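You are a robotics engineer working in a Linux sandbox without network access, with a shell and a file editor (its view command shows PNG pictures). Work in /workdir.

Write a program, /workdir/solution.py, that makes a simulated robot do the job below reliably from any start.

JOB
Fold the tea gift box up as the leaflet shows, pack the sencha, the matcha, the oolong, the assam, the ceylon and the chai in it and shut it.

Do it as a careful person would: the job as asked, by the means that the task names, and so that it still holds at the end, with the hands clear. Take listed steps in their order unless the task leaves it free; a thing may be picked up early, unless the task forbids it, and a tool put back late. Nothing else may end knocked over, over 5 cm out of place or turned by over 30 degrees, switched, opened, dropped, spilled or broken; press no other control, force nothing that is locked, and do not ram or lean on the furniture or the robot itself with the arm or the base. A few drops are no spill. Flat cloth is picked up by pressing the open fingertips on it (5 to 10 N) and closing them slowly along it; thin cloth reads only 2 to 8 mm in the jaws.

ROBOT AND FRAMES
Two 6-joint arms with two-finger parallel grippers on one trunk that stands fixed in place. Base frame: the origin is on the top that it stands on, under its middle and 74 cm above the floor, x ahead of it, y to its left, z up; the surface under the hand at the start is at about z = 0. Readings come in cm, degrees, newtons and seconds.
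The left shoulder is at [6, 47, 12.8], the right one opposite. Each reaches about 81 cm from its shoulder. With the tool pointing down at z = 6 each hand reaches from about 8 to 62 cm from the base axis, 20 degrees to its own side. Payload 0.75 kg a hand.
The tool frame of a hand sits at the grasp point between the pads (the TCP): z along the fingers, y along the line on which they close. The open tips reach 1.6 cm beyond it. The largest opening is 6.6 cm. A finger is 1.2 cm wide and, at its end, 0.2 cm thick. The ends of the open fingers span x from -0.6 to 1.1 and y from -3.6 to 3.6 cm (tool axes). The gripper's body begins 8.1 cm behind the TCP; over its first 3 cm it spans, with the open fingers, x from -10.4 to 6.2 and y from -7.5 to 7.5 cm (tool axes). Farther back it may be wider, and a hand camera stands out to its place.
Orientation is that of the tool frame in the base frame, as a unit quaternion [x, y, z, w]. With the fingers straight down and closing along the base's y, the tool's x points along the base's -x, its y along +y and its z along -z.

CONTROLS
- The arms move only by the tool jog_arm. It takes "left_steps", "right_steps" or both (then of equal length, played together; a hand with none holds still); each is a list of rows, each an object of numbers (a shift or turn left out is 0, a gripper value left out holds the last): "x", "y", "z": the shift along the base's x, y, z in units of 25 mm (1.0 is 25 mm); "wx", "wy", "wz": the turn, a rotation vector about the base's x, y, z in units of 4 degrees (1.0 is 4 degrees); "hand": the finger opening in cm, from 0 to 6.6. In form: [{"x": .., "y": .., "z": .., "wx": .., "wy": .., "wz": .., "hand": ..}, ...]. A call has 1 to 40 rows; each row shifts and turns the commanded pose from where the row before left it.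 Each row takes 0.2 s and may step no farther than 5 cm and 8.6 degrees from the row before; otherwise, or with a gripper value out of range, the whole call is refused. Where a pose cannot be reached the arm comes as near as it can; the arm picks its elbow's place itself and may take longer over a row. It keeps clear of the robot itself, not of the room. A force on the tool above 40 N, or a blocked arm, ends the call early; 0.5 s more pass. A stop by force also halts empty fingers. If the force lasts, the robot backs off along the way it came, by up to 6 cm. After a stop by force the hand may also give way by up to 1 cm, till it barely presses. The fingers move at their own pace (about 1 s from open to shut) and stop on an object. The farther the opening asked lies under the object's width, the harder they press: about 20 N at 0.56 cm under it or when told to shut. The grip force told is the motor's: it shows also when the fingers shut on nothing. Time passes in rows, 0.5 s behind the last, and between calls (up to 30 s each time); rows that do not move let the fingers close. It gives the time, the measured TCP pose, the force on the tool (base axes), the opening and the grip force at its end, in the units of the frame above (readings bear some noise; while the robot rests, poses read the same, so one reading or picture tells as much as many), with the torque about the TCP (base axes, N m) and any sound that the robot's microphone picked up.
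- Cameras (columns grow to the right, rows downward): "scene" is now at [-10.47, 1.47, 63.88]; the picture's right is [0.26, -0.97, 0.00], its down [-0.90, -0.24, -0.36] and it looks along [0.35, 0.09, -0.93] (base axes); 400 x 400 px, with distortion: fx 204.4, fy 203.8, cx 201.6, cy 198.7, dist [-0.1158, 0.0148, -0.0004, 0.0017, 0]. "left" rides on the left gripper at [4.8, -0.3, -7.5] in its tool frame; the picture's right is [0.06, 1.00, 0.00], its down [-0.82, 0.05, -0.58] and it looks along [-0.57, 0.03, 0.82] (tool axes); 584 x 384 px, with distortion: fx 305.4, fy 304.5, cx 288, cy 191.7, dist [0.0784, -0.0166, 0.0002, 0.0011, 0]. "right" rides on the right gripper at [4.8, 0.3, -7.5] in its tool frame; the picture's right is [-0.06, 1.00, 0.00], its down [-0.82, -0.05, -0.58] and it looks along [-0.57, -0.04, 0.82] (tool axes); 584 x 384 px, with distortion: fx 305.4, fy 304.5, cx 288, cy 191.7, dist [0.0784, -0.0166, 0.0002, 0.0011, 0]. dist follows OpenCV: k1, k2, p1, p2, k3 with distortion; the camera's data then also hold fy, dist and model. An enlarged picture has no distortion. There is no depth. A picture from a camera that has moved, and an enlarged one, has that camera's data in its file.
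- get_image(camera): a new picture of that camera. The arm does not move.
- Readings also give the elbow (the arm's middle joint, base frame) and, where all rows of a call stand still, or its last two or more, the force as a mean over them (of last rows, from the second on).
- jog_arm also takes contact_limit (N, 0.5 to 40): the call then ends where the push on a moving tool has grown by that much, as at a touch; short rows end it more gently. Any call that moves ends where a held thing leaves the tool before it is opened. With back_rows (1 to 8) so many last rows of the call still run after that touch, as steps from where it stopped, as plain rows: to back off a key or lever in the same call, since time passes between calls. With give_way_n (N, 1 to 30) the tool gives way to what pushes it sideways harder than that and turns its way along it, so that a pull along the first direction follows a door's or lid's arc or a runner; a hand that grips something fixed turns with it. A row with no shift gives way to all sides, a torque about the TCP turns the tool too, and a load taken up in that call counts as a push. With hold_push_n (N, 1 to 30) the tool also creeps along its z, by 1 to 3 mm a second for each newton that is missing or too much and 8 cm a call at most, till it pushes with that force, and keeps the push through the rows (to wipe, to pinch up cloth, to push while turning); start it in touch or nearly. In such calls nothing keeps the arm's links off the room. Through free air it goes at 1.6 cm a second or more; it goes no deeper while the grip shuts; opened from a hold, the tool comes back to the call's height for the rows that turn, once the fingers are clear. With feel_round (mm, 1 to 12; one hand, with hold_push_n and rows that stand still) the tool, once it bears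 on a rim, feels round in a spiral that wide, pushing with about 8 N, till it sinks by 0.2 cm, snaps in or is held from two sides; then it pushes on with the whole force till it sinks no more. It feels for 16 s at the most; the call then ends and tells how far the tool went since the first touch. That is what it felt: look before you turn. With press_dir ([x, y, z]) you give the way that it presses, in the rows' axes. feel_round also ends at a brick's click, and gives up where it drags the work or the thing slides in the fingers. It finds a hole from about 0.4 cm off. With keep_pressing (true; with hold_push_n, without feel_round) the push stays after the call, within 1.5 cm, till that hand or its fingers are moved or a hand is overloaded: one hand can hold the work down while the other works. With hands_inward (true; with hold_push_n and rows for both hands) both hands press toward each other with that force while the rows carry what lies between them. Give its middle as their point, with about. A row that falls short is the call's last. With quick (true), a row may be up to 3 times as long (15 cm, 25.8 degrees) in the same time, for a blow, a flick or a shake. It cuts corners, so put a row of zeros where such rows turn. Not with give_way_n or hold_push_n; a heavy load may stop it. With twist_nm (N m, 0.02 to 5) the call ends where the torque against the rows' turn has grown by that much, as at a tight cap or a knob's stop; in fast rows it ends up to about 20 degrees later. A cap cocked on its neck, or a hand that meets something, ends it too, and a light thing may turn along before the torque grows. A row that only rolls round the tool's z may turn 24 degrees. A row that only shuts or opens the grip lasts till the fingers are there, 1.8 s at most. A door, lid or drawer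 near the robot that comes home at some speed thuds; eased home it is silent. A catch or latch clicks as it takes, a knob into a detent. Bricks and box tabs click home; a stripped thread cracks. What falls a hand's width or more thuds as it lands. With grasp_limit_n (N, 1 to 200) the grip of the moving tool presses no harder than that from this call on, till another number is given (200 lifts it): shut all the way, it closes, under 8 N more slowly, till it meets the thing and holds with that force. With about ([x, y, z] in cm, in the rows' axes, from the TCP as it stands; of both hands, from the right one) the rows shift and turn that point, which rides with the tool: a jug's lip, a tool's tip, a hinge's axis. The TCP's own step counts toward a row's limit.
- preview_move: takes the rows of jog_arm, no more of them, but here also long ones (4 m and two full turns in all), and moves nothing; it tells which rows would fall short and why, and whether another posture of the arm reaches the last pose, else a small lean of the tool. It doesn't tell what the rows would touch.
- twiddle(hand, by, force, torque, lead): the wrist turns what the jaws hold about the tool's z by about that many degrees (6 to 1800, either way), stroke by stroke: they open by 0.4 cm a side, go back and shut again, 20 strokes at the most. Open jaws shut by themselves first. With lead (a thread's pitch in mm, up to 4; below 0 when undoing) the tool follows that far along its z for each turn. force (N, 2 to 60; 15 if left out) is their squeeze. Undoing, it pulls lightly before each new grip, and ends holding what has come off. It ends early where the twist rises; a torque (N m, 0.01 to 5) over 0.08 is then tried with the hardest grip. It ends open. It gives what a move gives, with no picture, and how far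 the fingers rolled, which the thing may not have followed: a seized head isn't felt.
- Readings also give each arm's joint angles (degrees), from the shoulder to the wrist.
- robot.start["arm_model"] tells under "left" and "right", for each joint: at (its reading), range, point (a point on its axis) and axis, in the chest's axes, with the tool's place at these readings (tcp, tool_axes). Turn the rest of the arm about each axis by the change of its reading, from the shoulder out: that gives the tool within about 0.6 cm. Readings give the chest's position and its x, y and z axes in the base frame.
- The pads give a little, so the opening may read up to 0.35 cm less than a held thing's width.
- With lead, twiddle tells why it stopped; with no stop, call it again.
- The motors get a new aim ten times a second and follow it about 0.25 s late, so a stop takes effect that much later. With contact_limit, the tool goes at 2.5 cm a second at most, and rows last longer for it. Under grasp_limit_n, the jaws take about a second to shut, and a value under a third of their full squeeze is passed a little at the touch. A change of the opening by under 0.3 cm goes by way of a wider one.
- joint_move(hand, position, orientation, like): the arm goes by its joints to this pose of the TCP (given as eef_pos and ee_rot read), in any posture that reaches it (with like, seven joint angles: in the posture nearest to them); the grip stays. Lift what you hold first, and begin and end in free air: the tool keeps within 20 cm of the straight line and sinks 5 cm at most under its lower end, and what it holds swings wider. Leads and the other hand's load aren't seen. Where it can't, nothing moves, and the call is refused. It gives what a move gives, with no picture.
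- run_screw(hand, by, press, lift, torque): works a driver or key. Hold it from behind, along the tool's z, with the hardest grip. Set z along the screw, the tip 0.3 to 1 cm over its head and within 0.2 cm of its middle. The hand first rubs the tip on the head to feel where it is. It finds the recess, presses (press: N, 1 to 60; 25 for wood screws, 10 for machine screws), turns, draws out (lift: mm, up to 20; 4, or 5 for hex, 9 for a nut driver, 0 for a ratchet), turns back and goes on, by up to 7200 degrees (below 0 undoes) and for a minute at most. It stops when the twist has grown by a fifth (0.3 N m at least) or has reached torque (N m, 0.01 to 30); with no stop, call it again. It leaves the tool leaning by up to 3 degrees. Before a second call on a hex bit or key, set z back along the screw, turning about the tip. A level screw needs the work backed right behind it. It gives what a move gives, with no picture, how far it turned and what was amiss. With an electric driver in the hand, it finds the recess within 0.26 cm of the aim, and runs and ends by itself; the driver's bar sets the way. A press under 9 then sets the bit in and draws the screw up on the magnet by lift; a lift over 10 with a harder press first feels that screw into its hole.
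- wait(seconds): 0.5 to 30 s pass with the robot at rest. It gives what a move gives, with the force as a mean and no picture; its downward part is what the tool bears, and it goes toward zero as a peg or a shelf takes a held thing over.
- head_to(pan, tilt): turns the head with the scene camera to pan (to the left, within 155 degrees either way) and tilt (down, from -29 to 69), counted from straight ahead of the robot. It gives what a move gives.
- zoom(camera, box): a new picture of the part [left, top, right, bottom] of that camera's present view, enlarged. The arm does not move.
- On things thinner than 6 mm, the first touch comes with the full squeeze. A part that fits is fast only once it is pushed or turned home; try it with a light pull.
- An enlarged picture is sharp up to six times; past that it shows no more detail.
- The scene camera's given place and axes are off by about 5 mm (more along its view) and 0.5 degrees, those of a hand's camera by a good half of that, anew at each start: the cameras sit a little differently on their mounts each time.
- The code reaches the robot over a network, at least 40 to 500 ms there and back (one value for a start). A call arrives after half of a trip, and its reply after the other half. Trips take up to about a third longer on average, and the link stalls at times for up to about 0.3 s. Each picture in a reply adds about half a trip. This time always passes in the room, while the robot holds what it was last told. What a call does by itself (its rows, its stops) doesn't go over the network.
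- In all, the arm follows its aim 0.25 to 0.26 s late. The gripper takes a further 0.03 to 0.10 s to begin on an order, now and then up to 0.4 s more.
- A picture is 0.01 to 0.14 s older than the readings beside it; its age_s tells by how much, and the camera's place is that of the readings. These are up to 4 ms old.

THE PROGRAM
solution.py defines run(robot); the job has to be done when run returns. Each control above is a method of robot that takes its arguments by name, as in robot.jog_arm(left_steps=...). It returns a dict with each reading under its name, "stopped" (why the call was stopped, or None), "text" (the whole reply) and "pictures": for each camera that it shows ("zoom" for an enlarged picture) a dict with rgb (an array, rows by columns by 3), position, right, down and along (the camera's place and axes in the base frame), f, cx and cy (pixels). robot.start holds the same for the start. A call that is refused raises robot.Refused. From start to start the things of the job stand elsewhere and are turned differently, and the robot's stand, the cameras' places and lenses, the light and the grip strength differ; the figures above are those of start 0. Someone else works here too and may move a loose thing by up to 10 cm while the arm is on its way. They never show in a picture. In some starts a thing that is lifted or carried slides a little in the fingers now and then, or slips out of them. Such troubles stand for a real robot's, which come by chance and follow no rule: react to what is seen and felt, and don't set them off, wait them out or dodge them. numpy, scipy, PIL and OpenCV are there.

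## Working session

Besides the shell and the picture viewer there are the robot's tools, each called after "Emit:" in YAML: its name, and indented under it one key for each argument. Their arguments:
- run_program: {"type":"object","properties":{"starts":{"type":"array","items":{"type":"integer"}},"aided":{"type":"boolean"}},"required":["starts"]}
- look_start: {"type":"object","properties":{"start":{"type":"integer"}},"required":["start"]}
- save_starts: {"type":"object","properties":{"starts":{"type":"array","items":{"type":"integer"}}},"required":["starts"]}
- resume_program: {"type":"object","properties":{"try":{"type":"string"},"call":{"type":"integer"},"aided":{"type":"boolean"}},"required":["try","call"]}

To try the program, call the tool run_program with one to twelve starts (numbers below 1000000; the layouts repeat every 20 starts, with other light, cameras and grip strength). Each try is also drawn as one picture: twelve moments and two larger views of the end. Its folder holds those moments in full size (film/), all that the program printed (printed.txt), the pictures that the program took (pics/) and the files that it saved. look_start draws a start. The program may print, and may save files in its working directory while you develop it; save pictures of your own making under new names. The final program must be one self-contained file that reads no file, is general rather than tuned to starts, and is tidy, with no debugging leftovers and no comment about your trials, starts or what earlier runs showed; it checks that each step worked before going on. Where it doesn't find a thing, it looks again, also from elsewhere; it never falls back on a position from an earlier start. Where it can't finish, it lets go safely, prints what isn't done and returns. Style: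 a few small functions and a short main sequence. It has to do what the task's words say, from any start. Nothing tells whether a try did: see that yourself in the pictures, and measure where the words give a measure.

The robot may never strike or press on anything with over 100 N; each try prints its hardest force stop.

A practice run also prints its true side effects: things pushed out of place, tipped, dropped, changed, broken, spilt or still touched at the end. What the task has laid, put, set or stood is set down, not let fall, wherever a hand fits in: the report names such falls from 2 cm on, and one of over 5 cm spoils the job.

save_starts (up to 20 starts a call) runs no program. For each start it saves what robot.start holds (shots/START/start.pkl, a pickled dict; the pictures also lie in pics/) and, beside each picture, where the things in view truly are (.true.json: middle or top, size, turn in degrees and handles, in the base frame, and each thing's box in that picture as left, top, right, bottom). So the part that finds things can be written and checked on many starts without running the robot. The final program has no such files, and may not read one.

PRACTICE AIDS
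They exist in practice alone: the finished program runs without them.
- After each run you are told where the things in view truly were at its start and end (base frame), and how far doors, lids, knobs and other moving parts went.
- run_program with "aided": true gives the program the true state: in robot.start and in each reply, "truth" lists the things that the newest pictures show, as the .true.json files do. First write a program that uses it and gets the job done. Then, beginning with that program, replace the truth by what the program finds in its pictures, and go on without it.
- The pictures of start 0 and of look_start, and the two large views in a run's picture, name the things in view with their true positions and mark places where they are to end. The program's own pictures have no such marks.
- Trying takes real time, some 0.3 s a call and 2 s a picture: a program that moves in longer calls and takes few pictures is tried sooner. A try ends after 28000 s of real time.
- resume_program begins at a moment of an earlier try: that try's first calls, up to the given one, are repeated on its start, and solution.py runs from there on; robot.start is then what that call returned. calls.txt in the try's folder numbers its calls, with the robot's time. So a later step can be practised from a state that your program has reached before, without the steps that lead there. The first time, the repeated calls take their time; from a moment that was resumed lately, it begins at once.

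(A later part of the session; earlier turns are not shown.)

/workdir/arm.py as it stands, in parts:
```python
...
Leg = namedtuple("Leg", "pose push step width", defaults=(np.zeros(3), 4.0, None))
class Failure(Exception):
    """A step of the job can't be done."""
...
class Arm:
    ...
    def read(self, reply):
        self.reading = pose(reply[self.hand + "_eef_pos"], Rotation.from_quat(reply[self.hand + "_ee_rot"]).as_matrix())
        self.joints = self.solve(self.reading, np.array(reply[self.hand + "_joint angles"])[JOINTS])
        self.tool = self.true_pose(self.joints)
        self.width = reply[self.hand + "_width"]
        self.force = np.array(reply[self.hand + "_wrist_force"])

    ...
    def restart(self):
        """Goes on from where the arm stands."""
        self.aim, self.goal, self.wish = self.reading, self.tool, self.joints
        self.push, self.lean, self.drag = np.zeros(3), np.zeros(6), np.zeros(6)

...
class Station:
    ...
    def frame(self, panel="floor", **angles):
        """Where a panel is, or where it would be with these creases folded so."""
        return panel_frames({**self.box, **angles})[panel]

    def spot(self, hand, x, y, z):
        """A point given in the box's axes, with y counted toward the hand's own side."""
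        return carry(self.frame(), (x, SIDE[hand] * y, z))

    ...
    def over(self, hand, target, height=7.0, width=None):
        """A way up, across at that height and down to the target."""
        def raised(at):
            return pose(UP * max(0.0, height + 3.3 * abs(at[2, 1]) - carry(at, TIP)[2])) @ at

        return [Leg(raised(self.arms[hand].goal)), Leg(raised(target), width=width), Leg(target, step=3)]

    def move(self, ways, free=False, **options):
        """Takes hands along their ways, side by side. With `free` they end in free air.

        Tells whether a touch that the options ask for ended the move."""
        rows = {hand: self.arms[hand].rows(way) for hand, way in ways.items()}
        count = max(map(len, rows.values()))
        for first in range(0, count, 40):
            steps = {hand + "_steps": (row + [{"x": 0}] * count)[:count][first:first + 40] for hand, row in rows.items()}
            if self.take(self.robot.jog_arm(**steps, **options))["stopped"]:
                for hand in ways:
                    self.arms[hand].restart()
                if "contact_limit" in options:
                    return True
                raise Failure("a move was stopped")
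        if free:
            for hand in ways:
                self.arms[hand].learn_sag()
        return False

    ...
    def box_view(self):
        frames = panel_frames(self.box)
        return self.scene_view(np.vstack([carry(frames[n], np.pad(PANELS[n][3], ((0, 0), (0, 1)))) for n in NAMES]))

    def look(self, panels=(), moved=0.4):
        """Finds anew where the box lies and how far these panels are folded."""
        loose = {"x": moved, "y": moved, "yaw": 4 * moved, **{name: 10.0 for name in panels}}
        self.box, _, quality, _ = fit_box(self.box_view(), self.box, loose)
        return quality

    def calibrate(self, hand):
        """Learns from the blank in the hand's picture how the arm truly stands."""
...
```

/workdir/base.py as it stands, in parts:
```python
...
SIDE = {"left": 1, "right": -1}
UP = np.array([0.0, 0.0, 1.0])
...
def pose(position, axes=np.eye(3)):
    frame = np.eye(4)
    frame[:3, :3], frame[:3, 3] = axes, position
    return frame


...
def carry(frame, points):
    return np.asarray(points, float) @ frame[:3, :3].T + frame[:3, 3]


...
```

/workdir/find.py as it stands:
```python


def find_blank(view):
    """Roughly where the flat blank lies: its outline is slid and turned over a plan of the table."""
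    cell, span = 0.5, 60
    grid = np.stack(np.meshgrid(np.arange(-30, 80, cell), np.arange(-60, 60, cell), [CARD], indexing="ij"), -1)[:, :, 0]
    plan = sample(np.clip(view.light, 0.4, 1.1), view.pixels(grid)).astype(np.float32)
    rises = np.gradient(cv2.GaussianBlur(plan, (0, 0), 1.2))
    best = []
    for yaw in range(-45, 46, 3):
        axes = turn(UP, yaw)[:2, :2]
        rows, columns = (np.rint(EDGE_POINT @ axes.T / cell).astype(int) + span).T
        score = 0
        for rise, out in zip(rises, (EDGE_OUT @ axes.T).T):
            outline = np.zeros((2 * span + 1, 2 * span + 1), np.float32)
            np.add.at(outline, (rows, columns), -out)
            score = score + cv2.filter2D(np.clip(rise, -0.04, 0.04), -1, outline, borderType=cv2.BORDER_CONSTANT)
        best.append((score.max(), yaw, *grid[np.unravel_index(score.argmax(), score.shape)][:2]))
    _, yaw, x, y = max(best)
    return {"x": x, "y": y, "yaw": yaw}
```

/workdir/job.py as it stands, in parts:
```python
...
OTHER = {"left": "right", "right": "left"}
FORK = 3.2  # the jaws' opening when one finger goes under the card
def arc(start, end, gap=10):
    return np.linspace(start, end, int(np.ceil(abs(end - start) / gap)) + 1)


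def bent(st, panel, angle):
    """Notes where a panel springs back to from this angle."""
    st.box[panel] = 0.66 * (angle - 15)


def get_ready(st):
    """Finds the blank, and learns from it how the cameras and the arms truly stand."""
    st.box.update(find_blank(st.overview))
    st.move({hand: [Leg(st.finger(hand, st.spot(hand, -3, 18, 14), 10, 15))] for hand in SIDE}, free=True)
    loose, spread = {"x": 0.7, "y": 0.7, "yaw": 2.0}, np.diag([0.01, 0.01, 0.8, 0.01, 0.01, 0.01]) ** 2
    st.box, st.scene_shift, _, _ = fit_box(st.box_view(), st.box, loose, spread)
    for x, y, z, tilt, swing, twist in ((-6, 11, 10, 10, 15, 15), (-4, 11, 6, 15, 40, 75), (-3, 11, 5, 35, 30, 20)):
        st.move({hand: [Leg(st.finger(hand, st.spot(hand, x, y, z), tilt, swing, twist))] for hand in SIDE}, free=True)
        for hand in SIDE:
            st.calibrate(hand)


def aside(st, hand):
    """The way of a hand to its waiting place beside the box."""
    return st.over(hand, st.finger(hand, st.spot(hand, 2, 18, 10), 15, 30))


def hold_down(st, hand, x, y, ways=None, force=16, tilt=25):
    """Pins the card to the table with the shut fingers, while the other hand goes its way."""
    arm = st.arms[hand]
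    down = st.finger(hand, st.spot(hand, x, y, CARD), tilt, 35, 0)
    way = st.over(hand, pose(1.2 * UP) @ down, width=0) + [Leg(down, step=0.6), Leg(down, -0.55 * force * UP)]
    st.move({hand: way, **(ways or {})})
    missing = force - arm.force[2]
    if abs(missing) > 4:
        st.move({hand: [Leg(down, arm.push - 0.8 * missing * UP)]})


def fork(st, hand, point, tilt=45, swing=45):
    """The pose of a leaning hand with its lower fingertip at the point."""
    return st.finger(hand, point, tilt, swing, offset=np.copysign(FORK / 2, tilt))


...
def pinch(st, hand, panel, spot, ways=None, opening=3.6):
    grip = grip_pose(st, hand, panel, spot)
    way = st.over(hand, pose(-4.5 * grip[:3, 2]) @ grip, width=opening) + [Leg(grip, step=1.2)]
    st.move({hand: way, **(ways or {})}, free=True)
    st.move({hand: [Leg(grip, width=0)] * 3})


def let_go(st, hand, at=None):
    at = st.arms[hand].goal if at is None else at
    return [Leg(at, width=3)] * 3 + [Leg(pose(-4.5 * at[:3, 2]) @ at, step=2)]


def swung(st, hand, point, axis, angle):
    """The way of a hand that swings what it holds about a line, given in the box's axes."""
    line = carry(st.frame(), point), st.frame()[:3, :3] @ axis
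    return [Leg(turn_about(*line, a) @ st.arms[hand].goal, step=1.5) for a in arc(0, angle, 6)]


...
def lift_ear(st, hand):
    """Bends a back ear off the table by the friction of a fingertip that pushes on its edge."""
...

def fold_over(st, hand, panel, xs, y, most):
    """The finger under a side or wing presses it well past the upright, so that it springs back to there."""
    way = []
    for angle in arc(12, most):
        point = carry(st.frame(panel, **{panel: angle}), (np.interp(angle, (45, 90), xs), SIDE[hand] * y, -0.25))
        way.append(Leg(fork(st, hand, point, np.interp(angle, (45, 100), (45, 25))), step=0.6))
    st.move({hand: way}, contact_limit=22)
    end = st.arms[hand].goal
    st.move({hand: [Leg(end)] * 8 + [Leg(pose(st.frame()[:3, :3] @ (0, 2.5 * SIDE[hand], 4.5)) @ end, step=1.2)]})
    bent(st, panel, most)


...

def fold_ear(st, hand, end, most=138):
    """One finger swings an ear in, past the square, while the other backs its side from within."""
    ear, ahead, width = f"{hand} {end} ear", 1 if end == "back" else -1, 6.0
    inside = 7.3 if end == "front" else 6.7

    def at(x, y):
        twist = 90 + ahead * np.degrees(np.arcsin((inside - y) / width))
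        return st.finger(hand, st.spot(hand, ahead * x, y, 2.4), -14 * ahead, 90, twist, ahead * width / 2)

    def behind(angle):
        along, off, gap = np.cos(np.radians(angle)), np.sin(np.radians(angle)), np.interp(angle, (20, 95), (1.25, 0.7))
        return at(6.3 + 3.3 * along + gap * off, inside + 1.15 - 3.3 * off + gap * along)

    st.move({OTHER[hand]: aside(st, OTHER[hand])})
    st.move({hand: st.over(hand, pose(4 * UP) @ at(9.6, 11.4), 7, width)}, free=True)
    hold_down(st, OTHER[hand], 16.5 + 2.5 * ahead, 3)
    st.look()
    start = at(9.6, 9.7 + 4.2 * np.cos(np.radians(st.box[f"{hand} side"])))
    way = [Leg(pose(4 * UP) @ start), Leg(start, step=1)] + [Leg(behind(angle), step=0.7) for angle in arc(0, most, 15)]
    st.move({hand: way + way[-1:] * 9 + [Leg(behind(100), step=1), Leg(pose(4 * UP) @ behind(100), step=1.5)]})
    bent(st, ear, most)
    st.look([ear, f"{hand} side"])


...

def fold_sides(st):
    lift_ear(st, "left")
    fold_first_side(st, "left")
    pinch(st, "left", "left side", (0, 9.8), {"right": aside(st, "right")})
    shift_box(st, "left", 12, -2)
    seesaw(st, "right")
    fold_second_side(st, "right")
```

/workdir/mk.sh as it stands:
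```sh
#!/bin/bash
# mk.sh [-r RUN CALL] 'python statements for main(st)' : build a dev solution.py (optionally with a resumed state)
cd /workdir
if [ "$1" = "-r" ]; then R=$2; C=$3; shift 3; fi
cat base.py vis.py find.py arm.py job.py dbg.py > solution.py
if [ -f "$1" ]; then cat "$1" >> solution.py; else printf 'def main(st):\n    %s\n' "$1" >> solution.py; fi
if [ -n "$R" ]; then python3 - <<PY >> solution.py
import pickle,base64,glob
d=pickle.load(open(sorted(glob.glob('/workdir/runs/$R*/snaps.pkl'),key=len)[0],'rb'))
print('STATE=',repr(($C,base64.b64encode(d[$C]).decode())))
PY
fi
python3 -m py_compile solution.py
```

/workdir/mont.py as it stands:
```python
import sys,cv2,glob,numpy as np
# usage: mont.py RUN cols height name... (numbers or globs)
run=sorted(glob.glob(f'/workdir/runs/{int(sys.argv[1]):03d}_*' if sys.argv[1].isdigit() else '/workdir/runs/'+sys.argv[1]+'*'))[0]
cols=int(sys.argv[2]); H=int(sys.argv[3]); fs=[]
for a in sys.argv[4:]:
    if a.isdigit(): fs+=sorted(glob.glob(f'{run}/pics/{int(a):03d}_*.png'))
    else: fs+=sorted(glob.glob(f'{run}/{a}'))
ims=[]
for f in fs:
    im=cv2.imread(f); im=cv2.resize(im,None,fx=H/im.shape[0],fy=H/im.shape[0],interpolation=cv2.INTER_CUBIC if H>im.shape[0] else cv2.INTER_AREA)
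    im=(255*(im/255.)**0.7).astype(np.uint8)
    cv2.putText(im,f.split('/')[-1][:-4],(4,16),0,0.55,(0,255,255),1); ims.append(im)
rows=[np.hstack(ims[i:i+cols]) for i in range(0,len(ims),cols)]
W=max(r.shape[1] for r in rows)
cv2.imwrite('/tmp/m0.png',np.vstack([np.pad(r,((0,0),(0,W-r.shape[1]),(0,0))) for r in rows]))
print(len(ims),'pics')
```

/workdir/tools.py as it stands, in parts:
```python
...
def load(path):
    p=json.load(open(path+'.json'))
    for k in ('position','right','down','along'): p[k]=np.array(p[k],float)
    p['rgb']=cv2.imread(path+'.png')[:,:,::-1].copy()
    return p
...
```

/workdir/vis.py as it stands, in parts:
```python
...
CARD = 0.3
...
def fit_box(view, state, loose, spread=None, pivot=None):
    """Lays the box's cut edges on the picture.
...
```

```bash
cd /workdir && sed -n 1,110p old/job_v1.py | grep -n "wedge\|most\|fork\|arc(" ; sed -n '/def wedge/,/^def [a-v]/p' old/job_v1.py | head -60; cat runs/040_start1/log.txt | sed -n 16,26p | cut -c1-200; python3 mont.py 044_start4 3 400 film/04* film/05* pics/029*.png pics/034*.png film/07* film/09*
```

```text
25:def arc(start, end, gap=10):
88:def raise_panel(st, hand, at, panel, spot, start, most):
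90:    path = list(sweep(st, panel, spot, arc(start, most)))
92:    back = [Leg(leg.pose, step=1.2) for leg, (angle, _, _) in zip(way, path) if angle > most / 3][::-1]
95:    bent(st, panel, most)
98:def wedge_under_side(st, hand):
109:def crease_side(st, hand, most=148):
def wedge_under_side(st, hand):
    """Slides a fingertip under the raised ear to the side's corner, and bends the side up from there."""
    s, side = SIDE[hand], f"{hand} side"
    st.calibrate(hand)
    path = ((10.9, 12.9, 0.1), (9.4, 11.6, 0.05), (5.8, 11.5, 0.1))
    at = lower_finger(st, hand, 45)
    st.move({hand: [Leg(at(st.spot(hand, *point)), step=0.5) for point in path]})
    raise_panel(st, hand, at, side, (5.3, s * 11.4, -0.15), 10, 70)
    st.look([side, f"{hand} back ear"])


def crease_side(st, hand, most=148):
#16 34s  l 7.7,8.4,4.3 e -0.0,-0.3,0.1 F 12,8,4 | x=16.5 y=8.8 LBE=35 LS=10
#17 36s  l 9.6,11.5,4.0 e 0.0,-0.0,0.1 F -4,1,2 | LBE=13 LS=0
#18 look (389, 415)  | off  | unseen 
#19 cal left (215, 225) shift 0.1,-0.1,0.1,-0.3,-0.2,-0.2 stray 0.0,-0.0,0.0,-0.1,-0.1,-0.2
#20 43s  l 5.0,9.9,2.5 e 0.9,0.1,0.1 F 9,-1,-1 | LBE=29 LS=5
#21 48s  l 5.2,11.0,4.4 e 0.1,0.0,-0.1 F -1,-0,-4 | yaw=4 LBE=16 LS=32
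#22 look (358, 388)  | off LBE=-3 | unseen 
#23 53s  r -0.2,-1.7,0.4 e -0.2,-0.2,0.1 F 1,5,22 | l 0.0,13.4,2.5 e 0.0,0.1,0.1 F 1,-1,3 | y=8.3 yaw=5
#24 54s  r -0.2,-1.7,0.4 e -0.2,-0.2,0.1 F 2,5,25 | 
#25 62s  l 0.0,5.9,1.8 e 0.0,0.4,-0.6 F -3,18,9 | y=8.1 LS=139 LBE=-11 LFE=-10
#26 64s  l 0.0,12.8,4.5 e 0.0,0.1,0.2 F 3,-3,-2 | LS=76 LBE=-2 LFE=-1
6 pics
```

View /tmp/m0.png

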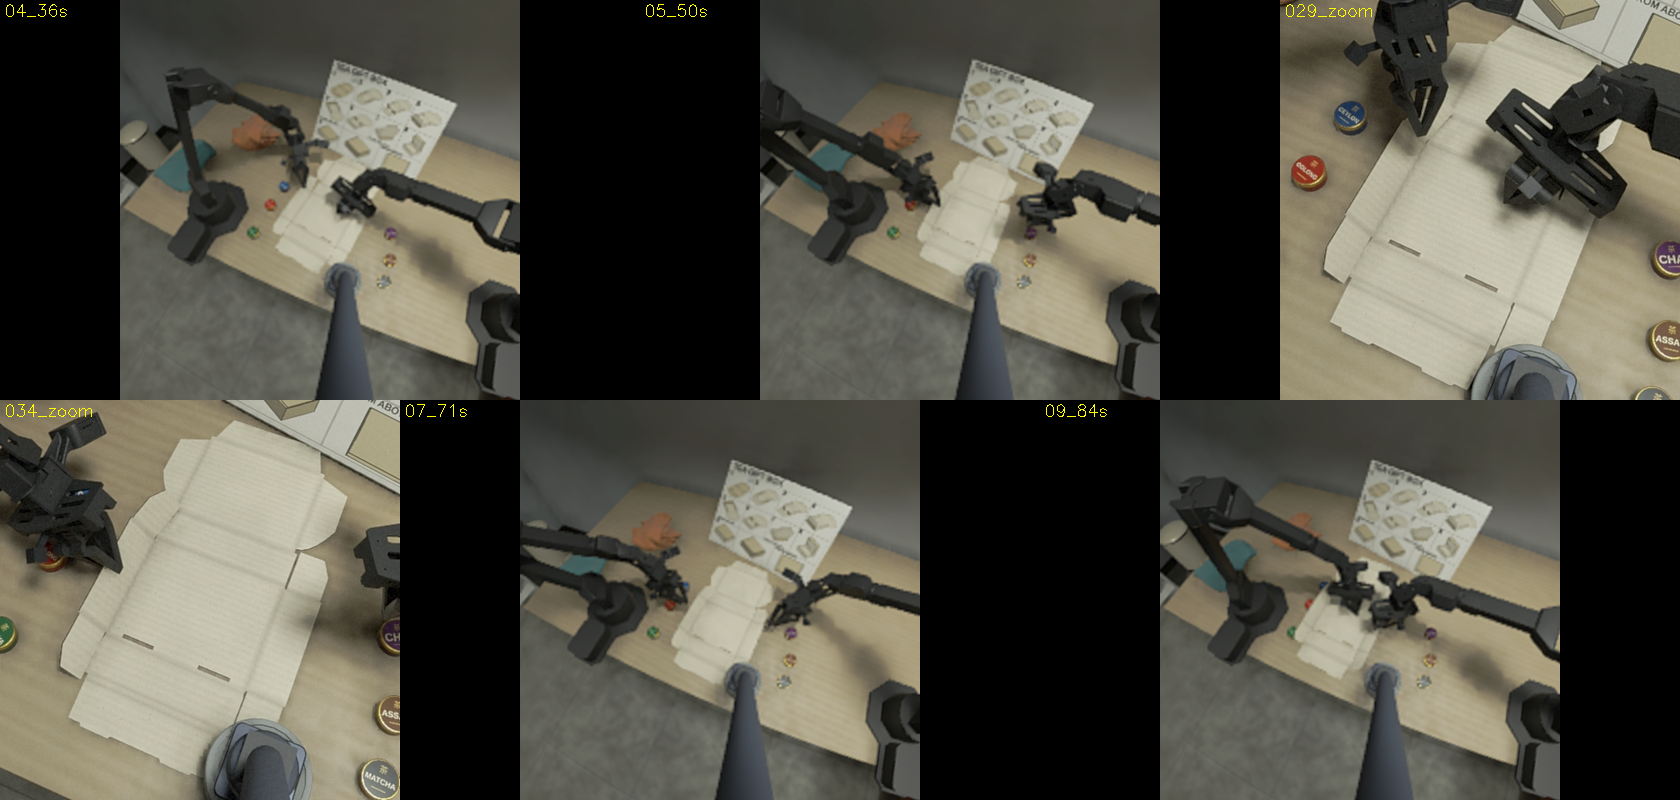

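```bash
cd /workdir && python3 - <<'E'
s=open('job.py').read()
s=s.replace('''    missing = force - arm.force[2]
    if abs(missing) > 4:
        st.move({hand: [Leg(down, arm.push - 0.8 * missing * UP)]})
''','''    missing = force - arm.force[2]
    if missing > 4:
        st.move({hand: [Leg(down, arm.push - 0.6 * missing * UP)]})
''')
s=s.replace('force=16, tilt=25','force=20, tilt=25')
a=s.index('def fold_over('); b=s.index('def fold_ear(')
s=s[:a]+'''def fold_over(st, hand, panel, x, y, most):
    """The finger under a side or wing presses it over that far; it springs back by a good third."""
    way = []
    for angle in arc(12, most):
        point = carry(st.frame(panel, **{panel: angle}), (x, SIDE[hand] * y, -0.25))
        way.append(Leg(fork(st, hand, point, np.interp(angle, (45, 100), (45, 25))), step=0.7))
    st.move({hand: way}, contact_limit=25)
    end = st.arms[hand].goal
    st.move({hand: [Leg(end)] * 7 + [Leg(pose(st.frame()[:3, :3] @ (0, 2.5 * SIDE[hand], 4.5)) @ end, step=1.2)]})
    bent(st, panel, most)


def wedge_side(st, hand):
    """Slides a fingertip under the raised ear to the side's corner, and bends the side up from there."""
    st.calibrate(hand)
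    path = ((10.9, 12.9, 0.1), (9.4, 11.6, 0.05), (5.8, 11.5, 0.1))
    st.move({hand: [Leg(fork(st, hand, st.spot(hand, *point)), step=0.5) for point in path]})
    fold_over(st, hand, f"{hand} side", 5.3, 11.4, 55)


def shift_box(st, hand, back):
    """Slides the box to its working place, by the side that the hand holds: that far back from the leaflet."""
    held = np.linalg.inv(st.frame()) @ st.arms[hand].goal
    drawn = st.frame() @ pose((-back - carry(np.linalg.inv(st.flat), st.frame()[:3, 3])[0], 0, 0))
    place = st.flat @ pose((-back, 12 - st.flat[1, 3], 0))
    st.move({hand: [Leg(frame @ held, step=1) for frame in (drawn, place)]})
    st.box.update(x=place[0, 3], y=place[1, 3], yaw=np.degrees(np.arctan2(place[1, 0], place[0, 0])))
    st.look(moved=0.7)


def seesaw(st, hand):
    """Pins a flat side to the table while the other hand swings the floor up, so that it stands up a little after."""
    other = OTHER[hand]
    hold_down(st, hand, 0, 9.8, tilt=33)
    way = swung(st, other, (0, SIDE[hand] * 8.15, CARD / 2), (SIDE[other], 0, 0), 48)
    st.move({other: way + way[-1:] * 6})
    st.move({hand: st.over(hand, fork(st, hand, st.spot(hand, 4.5, 15, 3.5)), 4, FORK)})
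    st.move({other: way[::-1]})
    bent(st, f"{hand} side", 45)
    st.look([f"{hand} side"], moved=0.7)


def fold_side(st, hand):
    side = f"{hand} side"
    st.look([side])
    st.move({hand: [Leg(fork(st, hand, st.spot(hand, 2.5, 13.8, 3)), step=2), Leg(fork(st, hand, st.spot(hand, 1.5, 13.3, 0.6)), step=1),
                    Leg(fork(st, hand, st.spot(hand, 1, 11.8, 0.6)), step=0.6)]})
    fold_over(st, hand, side, 1, 11.55, 142)
    st.look([side])


'''+s[b:]
s=s.replace('np.arcsin((inside - y) / width)','np.arcsin(np.clip((inside - y) / width, -0.9, 0.9))')
a=s.index('def fold_sides(')
s=s[:a]+'''def fold_sides(st):
    lift_ear(st, "left")
    wedge_side(st, "left")
    fold_side(st, "left")
    pinch(st, "left", "left side", (0, 9.8), {"right": aside(st, "right")})
    shift_box(st, "left", 1.6)
    seesaw(st, "right")
    shift_box(st, "left", 1.3)
    st.move({"left": let_go(st, "left")})
    hold_down(st, "left", 2, 2.6)
    fold_side(st, "right")
'''
s=s.replace('''    st.box, st.scene_shift, _, _ = fit_box(st.box_view(), st.box, loose, spread)
''','''    st.box, st.scene_shift, _, _ = fit_box(st.box_view(), st.box, loose, spread)
    st.flat = st.frame()
''')
open('job.py','w').write(s)
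s=open('arm.py').read()
s=s.replace('''                for hand in ways:
                    self.arms[hand].restart()
                if "contact_limit" in options:
                    return True
                raise Failure("a move was stopped")
''','''                holds = {hand: [Leg(arm.goal, arm.push)] for hand, arm in self.arms.items() if hand not in ways and arm.push.any()}
                for arm in self.arms.values():
                    arm.restart()
                if "contact_limit" not in options:
                    raise Failure("a move was stopped")
                if holds:
                    self.move(holds)
                return True
''')
open('arm.py','w').write(s)
E
./mk.sh 'get_ready(st); fold_sides(st); fine(4); fold_ear(st,"right","front"); fold_ear(st,"left","front")' && python3 fake.py 1 4 17; python3 - <<'E'
import json
for n in range(20):
    T={t['name']:t for t in json.load(open(f'/workdir/shots/{n}/pics/000_scene.true.json'))['things']}
    b=T['tea gift box']
    print(n,[round(v,1) for v in b['centre'][:2]],round(b['yaw']+90),*[(k[:3],round(T[k]['centre'][0]),round(T[k]['centre'][1])) for k in ('sencha','oolong','ceylon','matcha','assam','chai') if k in T])
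E
```

```text
start 1
  fold_over:664<fold_side:705 hands 1.0;
  fold_over:666<fold_side:705 hands 1.0;
  seesaw:693<fold_sides:785 left limit 7.7;
  seesaw:694<fold_sides:785 hands 0.9;
  seesaw:695<fold_sides:785 left limit 7.7;
  fold_over:664<fold_side:705 hands 1.0;
  fold_over:666<fold_side:705 hands 1.0;
time 154 []
start 4
  fold_side:703<fold_sides:782 left ceylon -0.2;
  fold_over:664<fold_side:705 left ceylon 0.1; hands 1.0;
  fold_over:666<fold_side:705 hands 1.0;
  seesaw:694<fold_sides:785 hands 0.9;
  fold_over:664<fold_side:705 hands 1.0;
  fold_over:666<fold_side:705 hands 1.0;
  fold_ear:728 right pole 1.5;
time 153 []
start 17
  get_ready:568 right jump -32.7;
  fold_over:664<fold_side:705 hands 1.0;
  fold_over:666<fold_side:705 hands 1.0;
  seesaw:693<fold_sides:785 left limit 7.5;
  seesaw:694<fold_sides:785 hands 0.9;
  seesaw:695<fold_sides:785 left limit 7.5;
  fold_over:664<fold_side:705 hands 1.0;
  fold_over:666<fold_side:705 hands 1.0;
  hold_down:588<fold_ear:724 right jump -24.4;
time 154 []
0 [16.6, 12.4] -2 ('sen', 4, 29) ('ool', 12, 31) ('cey', 23, 30) ('mat', 6, -12) ('ass', 12, -16) ('cha', 21, -10)
1 [16.7, 9.0] 3 ('sen', 6, 29) ('ool', 15, 29) ('cey', 25, 29) ('mat', 5, -12) ('ass', 11, -14) ('cha', 21, -15)
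2 [16.7, 5.4] -1 ('sen', 5, 26) ('ool', 12, 27) ('cey', 24, 27) ('mat', 4, -10) ('ass', 11, -14) ('cha', 22, -13)
3 [16.7, 10.5] -8 ('sen', 2, 26) ('ool', 15, 30) ('cey', 22, 29) ('mat', 8, -12) ('ass', 14, -12) ('cha', 23, -12)
4 [17.0, 12.6] -9 ('sen', 3, 31) ('ool', 14, 30) ('cey', 22, 29) ('mat', 4, -11) ('ass', 11, -11) ('cha', 19, -10)
5 [16.5, 7.5] -2 ('sen', 4, 30) ('ool', 12, 29) ('cey', 22, 29) ('mat', 6, -16) ('ass', 14, -16) ('cha', 24, -10)
6 [16.9, 10.7] -5 ('sen', 3, 27) ('ool', 12, 28) ('cey', 20, 29) ('mat', 4, -15) ('ass', 12, -12) ('cha', 24, -11)
7 [16.6, 5.7] 6 ('sen', 3, 28) ('ool', 10, 30) ('cey', 24, 30) ('mat', 6, -13) ('ass', 15, -16) ('cha', 23, -14)
8 [17.1, 5.5] 4 ('sen', 3, 26) ('ool', 11, 29) ('cey', 19, 30) ('mat', 4, -12) ('ass', 14, -12) ('cha', 21, -16)
9 [16.4, 7.4] 3 ('sen', 4, 28) ('ool', 12, 29) ('cey', 20, 26) ('mat', 5, -11) ('ass', 12, -16) ('cha', 25, -15)
10 [16.5, 8.0] 0 ('sen', 6, 26) ('ool', 16, 26) ('cey', 23, 29) ('mat', 2, -12) ('ass', 13, -16) ('cha', 20, -11)
11 [17.5, 3.8] -8 ('sen', 7, 28) ('ool', 14, 29) ('cey', 20, 29) ('mat', 4, -15) ('ass', 13, -16) ('cha', 22, -16)
12 [16.9, 8.3] -6 ('sen', 6, 30) ('ool', 15, 31) ('cey', 21, 27) ('mat', 6, -11) ('ass', 14, -10) ('cha', 22, -12)
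13 [16.5, 4.8] -7 ('sen', 5, 27) ('ool', 12, 29) ('cey', 19, 29) ('mat', 3, -11) ('ass', 11, -16) ('cha', 24, -15)
14 [16.9, 9.9] -1 ('sen', 3, 27) ('ool', 12, 29) ('cey', 22, 30) ('mat', 3, -10) ('ass', 14, -14) ('cha', 22, -12)
15 [16.7, 6.9] 9 ('sen', 7, 30) ('ool', 13, 31) ('cey', 23, 27) ('mat', 3, -14) ('ass', 14, -16) ('cha', 23, -12)
16 [17.1, 9.4] -4 ('sen', 7, 28) ('ool', 13, 26) ('cey', 22, 29) ('mat', 4, -16) ('ass', 14, -11) ('cha', 24, -12)
17 [17.0, 3.1] 5 ('sen', 7, 30) ('ool', 15, 31) ('cey', 22, 26) ('mat', 4, -14) ('ass', 10, -15) ('cha', 20, -14)
18 [16.5, 8.5] -6 ('sen', 4, 28) ('ool', 15, 27) ('cey', 21, 31) ('mat', 4, -14) ('ass', 15, -14) ('cha', 23, -16)
19 [17.0, 12.0] 0 ('sen', 4, 29) ('ool', 11, 31) ('cey', 24, 30) ('mat', 4, -10) ('ass', 14, -10) ('cha', 23, -10)
```

```bash
cd /workdir && python3 - <<'E'
s=open('job.py').read()
s=s.replace('st.spot(hand, x, y, CARD), tilt, 35, 0)','st.spot(hand, x, y, CARD), tilt, 35, -12)')
s=s.replace('''    for angle in arc(12, most):
        point = carry(st.frame(panel''','''    for angle in arc(max(12, st.box[panel] - 5), most):
        point = carry(st.frame(panel''')
s=s.replace('''    st.move({hand: [Leg(fork(st, hand, st.spot(hand, 2.5, 13.8, 3)), step=2), Leg(fork(st, hand, st.spot(hand, 1.5, 13.3, 0.6)), step=1),
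                    Leg(fork(st, hand, st.spot(hand, 1, 11.8, 0.6)), step=0.6)]})
''','''    points = carry(st.frame(side), np.multiply([(2.5, 14.2, 1), (1.5, 13.2, -0.7), (1, 11.6, -0.6)], (1, SIDE[hand], 1)))
    st.move({hand: [Leg(fork(st, hand, np.maximum(point, (-99, -99, 0.3))), step=1) for point in points]})
''')
s=s.replace('(SIDE[other], 0, 0), 48)','(SIDE[other], 0, 0), 46)')
open('job.py','w').write(s)
E
./mk.sh 'get_ready(st); fold_sides(st); fine(4); fold_ear(st,"right","front"); fold_ear(st,"left","front")' && python3 fake.py 1 4 17 19
```

```text
start 1
  fold_over:664<fold_side:705 hands 1.2;
  fold_over:666<fold_side:705 hands 1.2;
  seesaw:694<fold_sides:785 hands 1.0;
  fold_over:664<fold_side:705 hands 1.5;
  fold_over:666<fold_side:705 hands 1.5;
time 156 []
start 4
  fold_over:664<fold_side:705 hands 1.2;
  fold_over:666<fold_side:705 hands 1.2;
  seesaw:694<fold_sides:785 hands 1.0;
  fold_over:664<fold_side:705 hands 1.5;
  fold_over:666<fold_side:705 hands 1.5;
  fold_ear:728 right pole 1.5;
time 156 []
start 17
  get_ready:568 right jump -32.7;
  fold_over:664<fold_side:705 hands 1.2;
  fold_over:666<fold_side:705 hands 1.2;
  seesaw:694<fold_sides:785 hands 1.0;
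  fold_over:664<fold_side:705 hands 1.5;
  fold_over:666<fold_side:705 hands 1.5;
time 156 []
start 19
  fold_over:664<fold_side:705 hands 1.2;
  fold_over:666<fold_side:705 hands 1.2;
  seesaw:694<fold_sides:785 hands 1.0;
  fold_over:664<fold_side:705 hands 1.5;
  fold_over:666<fold_side:705 hands 1.5;
time 156 []
```

Emit:
run_program:
  starts: [1,4,17]
  aided: true

```text
start 1: the program ran to its end; ended at 175 s after 69 calls; force stops 0; side effects: tea box back is still touched; tea box lid is still touched; picture: runs/045_start1/film.png
truly, at the start (base frame, cm): tea gift box middle [16.7, 9.0, 0.2], turned -87.0 degrees; sencha middle [6.4, 29.3, 1.0], turned -135.0 degrees; tea gift box inside top [16.9, 9.0, 0.3], turned -87.0 degrees; matcha middle [4.8, -11.7, 1.0], turned -106.0 degrees; oolong middle [15.0, 28.7, 1.0], turned -110.0 degrees; assam middle [11.3, -13.6, 1.0], turned -99.0 degrees; ceylon middle [24.8, 28.7, 1.0], turned -88.0 degrees; chai middle [21.3, -14.9, 1.0], turned -101.0 degrees; orange t-shirt middle [41.0, 52.3, 2.2], its own corners (two of the hem, then the upper outer ends) [[38.7, 57.3, 0.3], [41.6, 51.9, 0.2], [34.8, 49.1, 0.1], [52.5, 56.7, 0.2]], the middle of its top edge [44.5, 47.8, 0.2], 22% lying open; tea gift box left lid wing middle [33.8, 19.3, 0.2], turned to 0.0 degrees (shut 90.0, open 0.0); tea gift box left back ear middle [25.0, 19.9, 0.2], turned to 0.0 degrees (shut 90.0, open 0.0); tea gift box left side middle [16.1, 19.4, 0.2], turned to -0.0 degrees (shut 90.0, open 0.0); tea gift box lid middle [34.0, 9.9, 0.2], turned to 0.0 degrees (shut 90.0, open 0.0); box leaflet middle [52.8, 10.9, 13.4], turned -87.0 degrees; tea gift box lid flap middle [41.9, 10.4, 0.2], turned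 to -0.1 degrees (shut 90.0, open 0.0); tea gift box back wall middle [25.6, 9.5, 0.2], turned to 0.0 degrees (shut 90.0, open 0.0)
truly, at the end (base frame, cm): tea gift box middle [14.7, 12.3, 0.4], turned -85.0 degrees; sencha middle [6.4, 29.3, 1.0], turned -135.0 degrees; tea gift box inside top [14.9, 12.3, 0.5], turned -85.0 degrees; matcha middle [4.8, -11.7, 1.0], turned -106.0 degrees; oolong middle [15.0, 28.7, 1.0], turned -110.0 degrees; assam middle [11.3, -13.6, 1.0], turned -99.0 degrees; ceylon middle [24.8, 28.7, 1.0], turned -88.0 degrees; chai middle [21.3, -14.9, 1.0], turned -101.0 degrees; tea gift box right back ear middle [24.4, 3.5, 1.8], turned to 0.1 degrees (shut 90.0, open 0.0); tea gift box left front ear middle [6.8, 18.7, 3.8], turned to 68.0 degrees (shut 90.0, open 0.0); tea gift box right lid wing middle [33.1, 4.6, 0.3], turned to 4.1 degrees (shut 90.0, open 0.0); tea gift box left side middle [13.9, 21.6, 2.3], turned to 58.9 degrees (shut 90.0, open 0.0); tea gift box back wall middle [23.6, 13.1, 0.2], turned to 1.0 degrees (shut 90.0, open 0.0); tea gift box lid middle [31.9, 13.9, 0.2], turned to 0.5 degrees (shut 90.0, open 0.0); tea gift box front wall middle [5.8, 11.5, 0.6], turned to 0.4 degrees (shut 90.0, open 0.0); tea gift box wall top middle [3.2, 11.3, 0.7], turned to -0.0 degrees (shut 90.0, open 0.0)
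truly, parts that move: tea gift box left lid wing turns from 90 (shut) to 0 (open) degrees: 0 at the start, 0 to 0.4 on the way, 0.4 at the end; tea gift box left back ear turns from 90 (shut) to 0 (open) degrees: 0 at the start, 0 to 34.3 on the way, 6.5 at the end; tea gift box left side turns from 90 (shut) to 0 (open) degrees: -0 at the start, -0 to 118.6 on the way, 58.9 at the end; tea gift box lid turns from 90 (shut) to 0 (open) degrees: 0 at the start, -1 to 2.2 on the way, 0.5 at the end; tea gift box lid flap turns from 90 (shut) to 0 (open) degrees: -0.1 at the start, -0.1 to 0.2 on the way, 0.2 at the end; tea gift box back wall turns from 90 (shut) to 0 (open) degrees: 0 at the start, -1.2 to 4.3 on the way, 1 at the end; tea gift box right side turns from 90 (shut) to 0 (open) degrees: -0 at the start, -0 to 86.7 on the way, 47.9 at the end; tea gift box left front ear turns from 90 (shut) to 0 (open) degrees: -0 at the start, -0.8 to 113.3 on the way, 68 at the end

start 4: the program ran to its end; ended at 150 s after 68 calls; force stops 0; side effects: tea box lid is still touched; picture: runs/045_start4/film.png
truly, at the start (base frame, cm): tea gift box middle [17.0, 12.6, 0.2], turned -99.0 degrees; sencha middle [3.3, 30.6, 1.0], turned -120.0 degrees; tea gift box inside top [17.2, 12.6, 0.3], turned -99.0 degrees; matcha middle [4.3, -11.2, 1.0], turned -93.0 degrees; oolong middle [14.0, 30.2, 1.0], turned -107.0 degrees; assam middle [11.0, -11.3, 1.0], turned -81.0 degrees; ceylon middle [22.3, 29.3, 1.0], turned -107.0 degrees; chai middle [19.3, -9.5, 1.0], turned -67.0 degrees; orange t-shirt middle [41.0, 52.3, 2.2], its own corners (two of the hem, then the upper outer ends) [[38.7, 57.3, 0.3], [41.6, 51.9, 0.2], [34.8, 49.1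, 0.1], [52.5, 56.7, 0.2]], the middle of its top edge [44.5, 47.8, 0.2], 22% lying open; tea gift box left lid wing middle [35.9, 19.1, 0.2], turned to 0.0 degrees (shut 90.0, open 0.0); tea gift box left back ear middle [27.4, 21.5, 0.2], turned to 0.0 degrees (shut 90.0, open 0.0); tea gift box left side middle [18.7, 22.9, 0.2], turned to -0.0 degrees (shut 90.0, open 0.0); box leaflet middle [52.7, 6.8, 13.4], turned -99.0 degrees; tea gift box lid middle [34.1, 9.8, 0.2], turned to 0.0 degrees (shut 90.0, open 0.0); tea gift box back wall middle [25.8, 11.2, 0.2], turned to 0.0 degrees (shut 90.0, open 0.0); tea gift box lid flap middle [42.0, 8.6, 0.2], turned to -0.1 degrees (shut 90.0, open 0.0)
truly, at the end (base frame, cm): tea gift box middle [15.8, 12.1, 0.2], turned -98.0 degrees; sencha middle [3.3, 30.6, 1.0], turned -120.0 degrees; tea gift box inside top [15.9, 12.1, 0.3], turned -98.0 degrees; matcha middle [4.3, -11.2, 1.0], turned -93.0 degrees; oolong middle [14.0, 30.2, 1.0], turned -107.0 degrees; assam middle [11.0, -11.3, 1.0], turned -81.0 degrees; ceylon middle [22.3, 28.7, 1.0], turned -107.0 degrees; chai middle [19.3, -9.5, 1.0], turned -67.0 degrees; tea gift box right lid wing middle [32.0, 0.5, 0.2], turned to 1.4 degrees (shut 90.0, open 0.0); tea gift box left front ear middle [9.4, 20.4, 3.6], turned to 68.9 degrees (shut 90.0, open 0.0); tea gift box right back ear middle [23.4, 2.2, 2.3], turned to -0.2 degrees (shut 90.0, open 0.0); tea gift box left side middle [17.0, 21.6, 2.0], turned to 52.6 degrees (shut 90.0, open 0.0); tea gift box lid middle [32.9, 9.8, 0.1], turned to 0.1 degrees (shut 90.0, open 0.0); tea gift box back wall middle [24.6, 10.9, 0.2], turned to -0.1 degrees (shut 90.0, open 0.0); tea gift box front wall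 middle [6.9, 13.3, 0.2], turned to 0.8 degrees (shut 90.0, open 0.0); tea gift box wall top middle [4.3, 13.6, 0.2], turned to 0.0 degrees (shut 90.0, open 0.0)
truly, parts that move: tea gift box left lid wing turns from 90 (shut) to 0 (open) degrees: 0 at the start, 0 to 0.4 on the way, 0.4 at the end; tea gift box left back ear turns from 90 (shut) to 0 (open) degrees: 0 at the start, 0 to 37 on the way, 15.7 at the end; tea gift box left side turns from 90 (shut) to 0 (open) degrees: -0 at the start, -0 to 90.4 on the way, 52.6 at the end; tea gift box lid turns from 90 (shut) to 0 (open) degrees: 0 at the start, -0.3 to 7.7 on the way, 0.1 at the end; tea gift box back wall turns from 90 (shut) to 0 (open) degrees: 0 at the start, -10.3 to 10.8 on the way, -0.1 at the end; tea gift box lid flap turns from 90 (shut) to 0 (open) degrees: -0.1 at the start, -0.1 to 0.1 on the way, 0.1 at the end; tea gift box right side turns from 90 (shut) to 0 (open) degrees: -0 at the start, -0 to 132.9 on the way, 71.6 at the end; tea gift box right front ear turns from 90 (shut) to 0 (open) degrees: -0 at the start, -2.1 to 52.6 on the way, 30.9 at the end

start 17: the program ran to its end; ended at 140 s after 68 calls; force stops 1, the hardest at 40 N; side effects: tea box right back ear is still touched; tea box left front ear is still touched; picture: runs/045_start17/film.png
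truly, at the start (base frame, cm): tea gift box middle [17.0, 3.1, 0.2], turned -85.0 degrees; sencha middle [6.6, 30.2, 1.0], turned -122.0 degrees; tea gift box inside top [17.2, 3.2, 0.3], turned -85.0 degrees; matcha middle [3.5, -13.8, 1.0], turned -93.0 degrees; oolong middle [15.3, 30.8, 1.0], turned -103.0 degrees; assam middle [10.5, -14.8, 1.0], turned -95.0 degrees; ceylon middle [22.1, 26.4, 1.0], turned -85.0 degrees; chai middle [19.9, -14.0, 1.0], turned -94.0 degrees; tea gift box right lid wing middle [35.3, -4.8, 0.2], turned to 0.0 degrees (shut 90.0, open 0.0); tea gift box lid middle [34.3, 4.6, 0.2], turned to 0.0 degrees (shut 90.0, open 0.0); tea gift box right back ear middle [26.7, -6.5, 0.2], turned to 0.0 degrees (shut 90.0, open 0.0); box leaflet middle [53.1, 6.1, 13.4], turned -85.0 degrees; tea gift box lid flap middle [42.2, 5.2, 0.2], turned to -0.1 degrees (shut 90.0, open 0.0); tea gift box back wall middle [25.9, 3.9, 0.2], turned to 0.0 degrees (shut 90.0, open 0.0); tea gift box left lid wing middle [33.8, 13.9, 0.2], turned to 0.0 degrees (shut 90.0, open 0.0); tea gift box right side middle [17.9, -7.2, 0.2], turned to -0.0 degrees (shut 90.0, open 0.0)
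truly, at the end (base frame, cm): tea gift box middle [14.3, 12.0, 1.0], turned -87.0 degrees; sencha middle [6.6, 30.2, 1.0], turned -122.0 degrees; tea gift box inside top [14.5, 12.0, 1.1], turned -87.0 degrees; matcha middle [3.5, -13.8, 1.0], turned -93.0 degrees; oolong middle [15.3, 30.8, 1.0], turned -103.0 degrees; assam middle [10.5, -14.8, 1.0], turned -95.0 degrees; ceylon middle [22.1, 26.4, 1.0], turned -85.0 degrees; chai middle [19.9, -14.0, 1.0], turned -94.0 degrees; tea gift box right back ear middle [23.7, 2.2, 0.1], turned to -0.0 degrees (shut 90.0, open 0.0); tea gift box left front ear middle [7.9, 18.1, 5.1], turned to 95.9 degrees (shut 90.0, open 0.0); tea gift box left side middle [13.8, 21.0, 3.9], turned to 58.8 degrees (shut 90.0, open 0.0); tea gift box right lid wing middle [32.4, 3.7, 0.2], turned to 7.9 degrees (shut 90.0, open 0.0); tea gift box back wall middle [23.2, 12.5, 1.0], turned to 0.1 degrees (shut 90.0, open 0.0); tea gift box front wall middle [5.4, 11.4, 1.0], turned to 0.4 degrees (shut 90.0, open 0.0); tea gift box right side middle [14.9, 1.6, 0.2], turned to 5.9 degrees (shut 90.0, open 0.0); tea gift box lid middle [31.6, 13.0, 1.0], turned to -0.1 degrees (shut 90.0, open 0.0)
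truly, parts that move: tea gift box right lid wing turns from 90 (shut) to 0 (open) degrees: 0 at the start, 0 to 8.6 on the way, 7.9 at the end; tea gift box lid turns from 90 (shut) to 0 (open) degrees: 0 at the start, -0.2 to 0.3 on the way, -0.1 at the end; tea gift box right back ear turns from 90 (shut) to 0 (open) degrees: 0 at the start, -0.1 to 0.6 on the way, -0 at the end; tea gift box lid flap turns from 90 (shut) to 0 (open) degrees: -0.1 at the start, -0.1 to 0.1 on the way, 0.1 at the end; tea gift box back wall turns from 90 (shut) to 0 (open) degrees: 0 at the start, -0.5 to 3.9 on the way, 0.1 at the end; tea gift box left lid wing turns from 90 (shut) to 0 (open) degrees: 0 at the start, 0 to 0.4 on the way, 0.4 at the end; tea gift box right side turns from 90 (shut) to 0 (open) degrees: -0 at the start, -0 to 52.7 on the way, 5.9 at the end; tea gift box left side turns from 90 (shut) to 0 (open) degrees: -0 at the start, -0 to 123.8 on the way, 58.8 at the end
```

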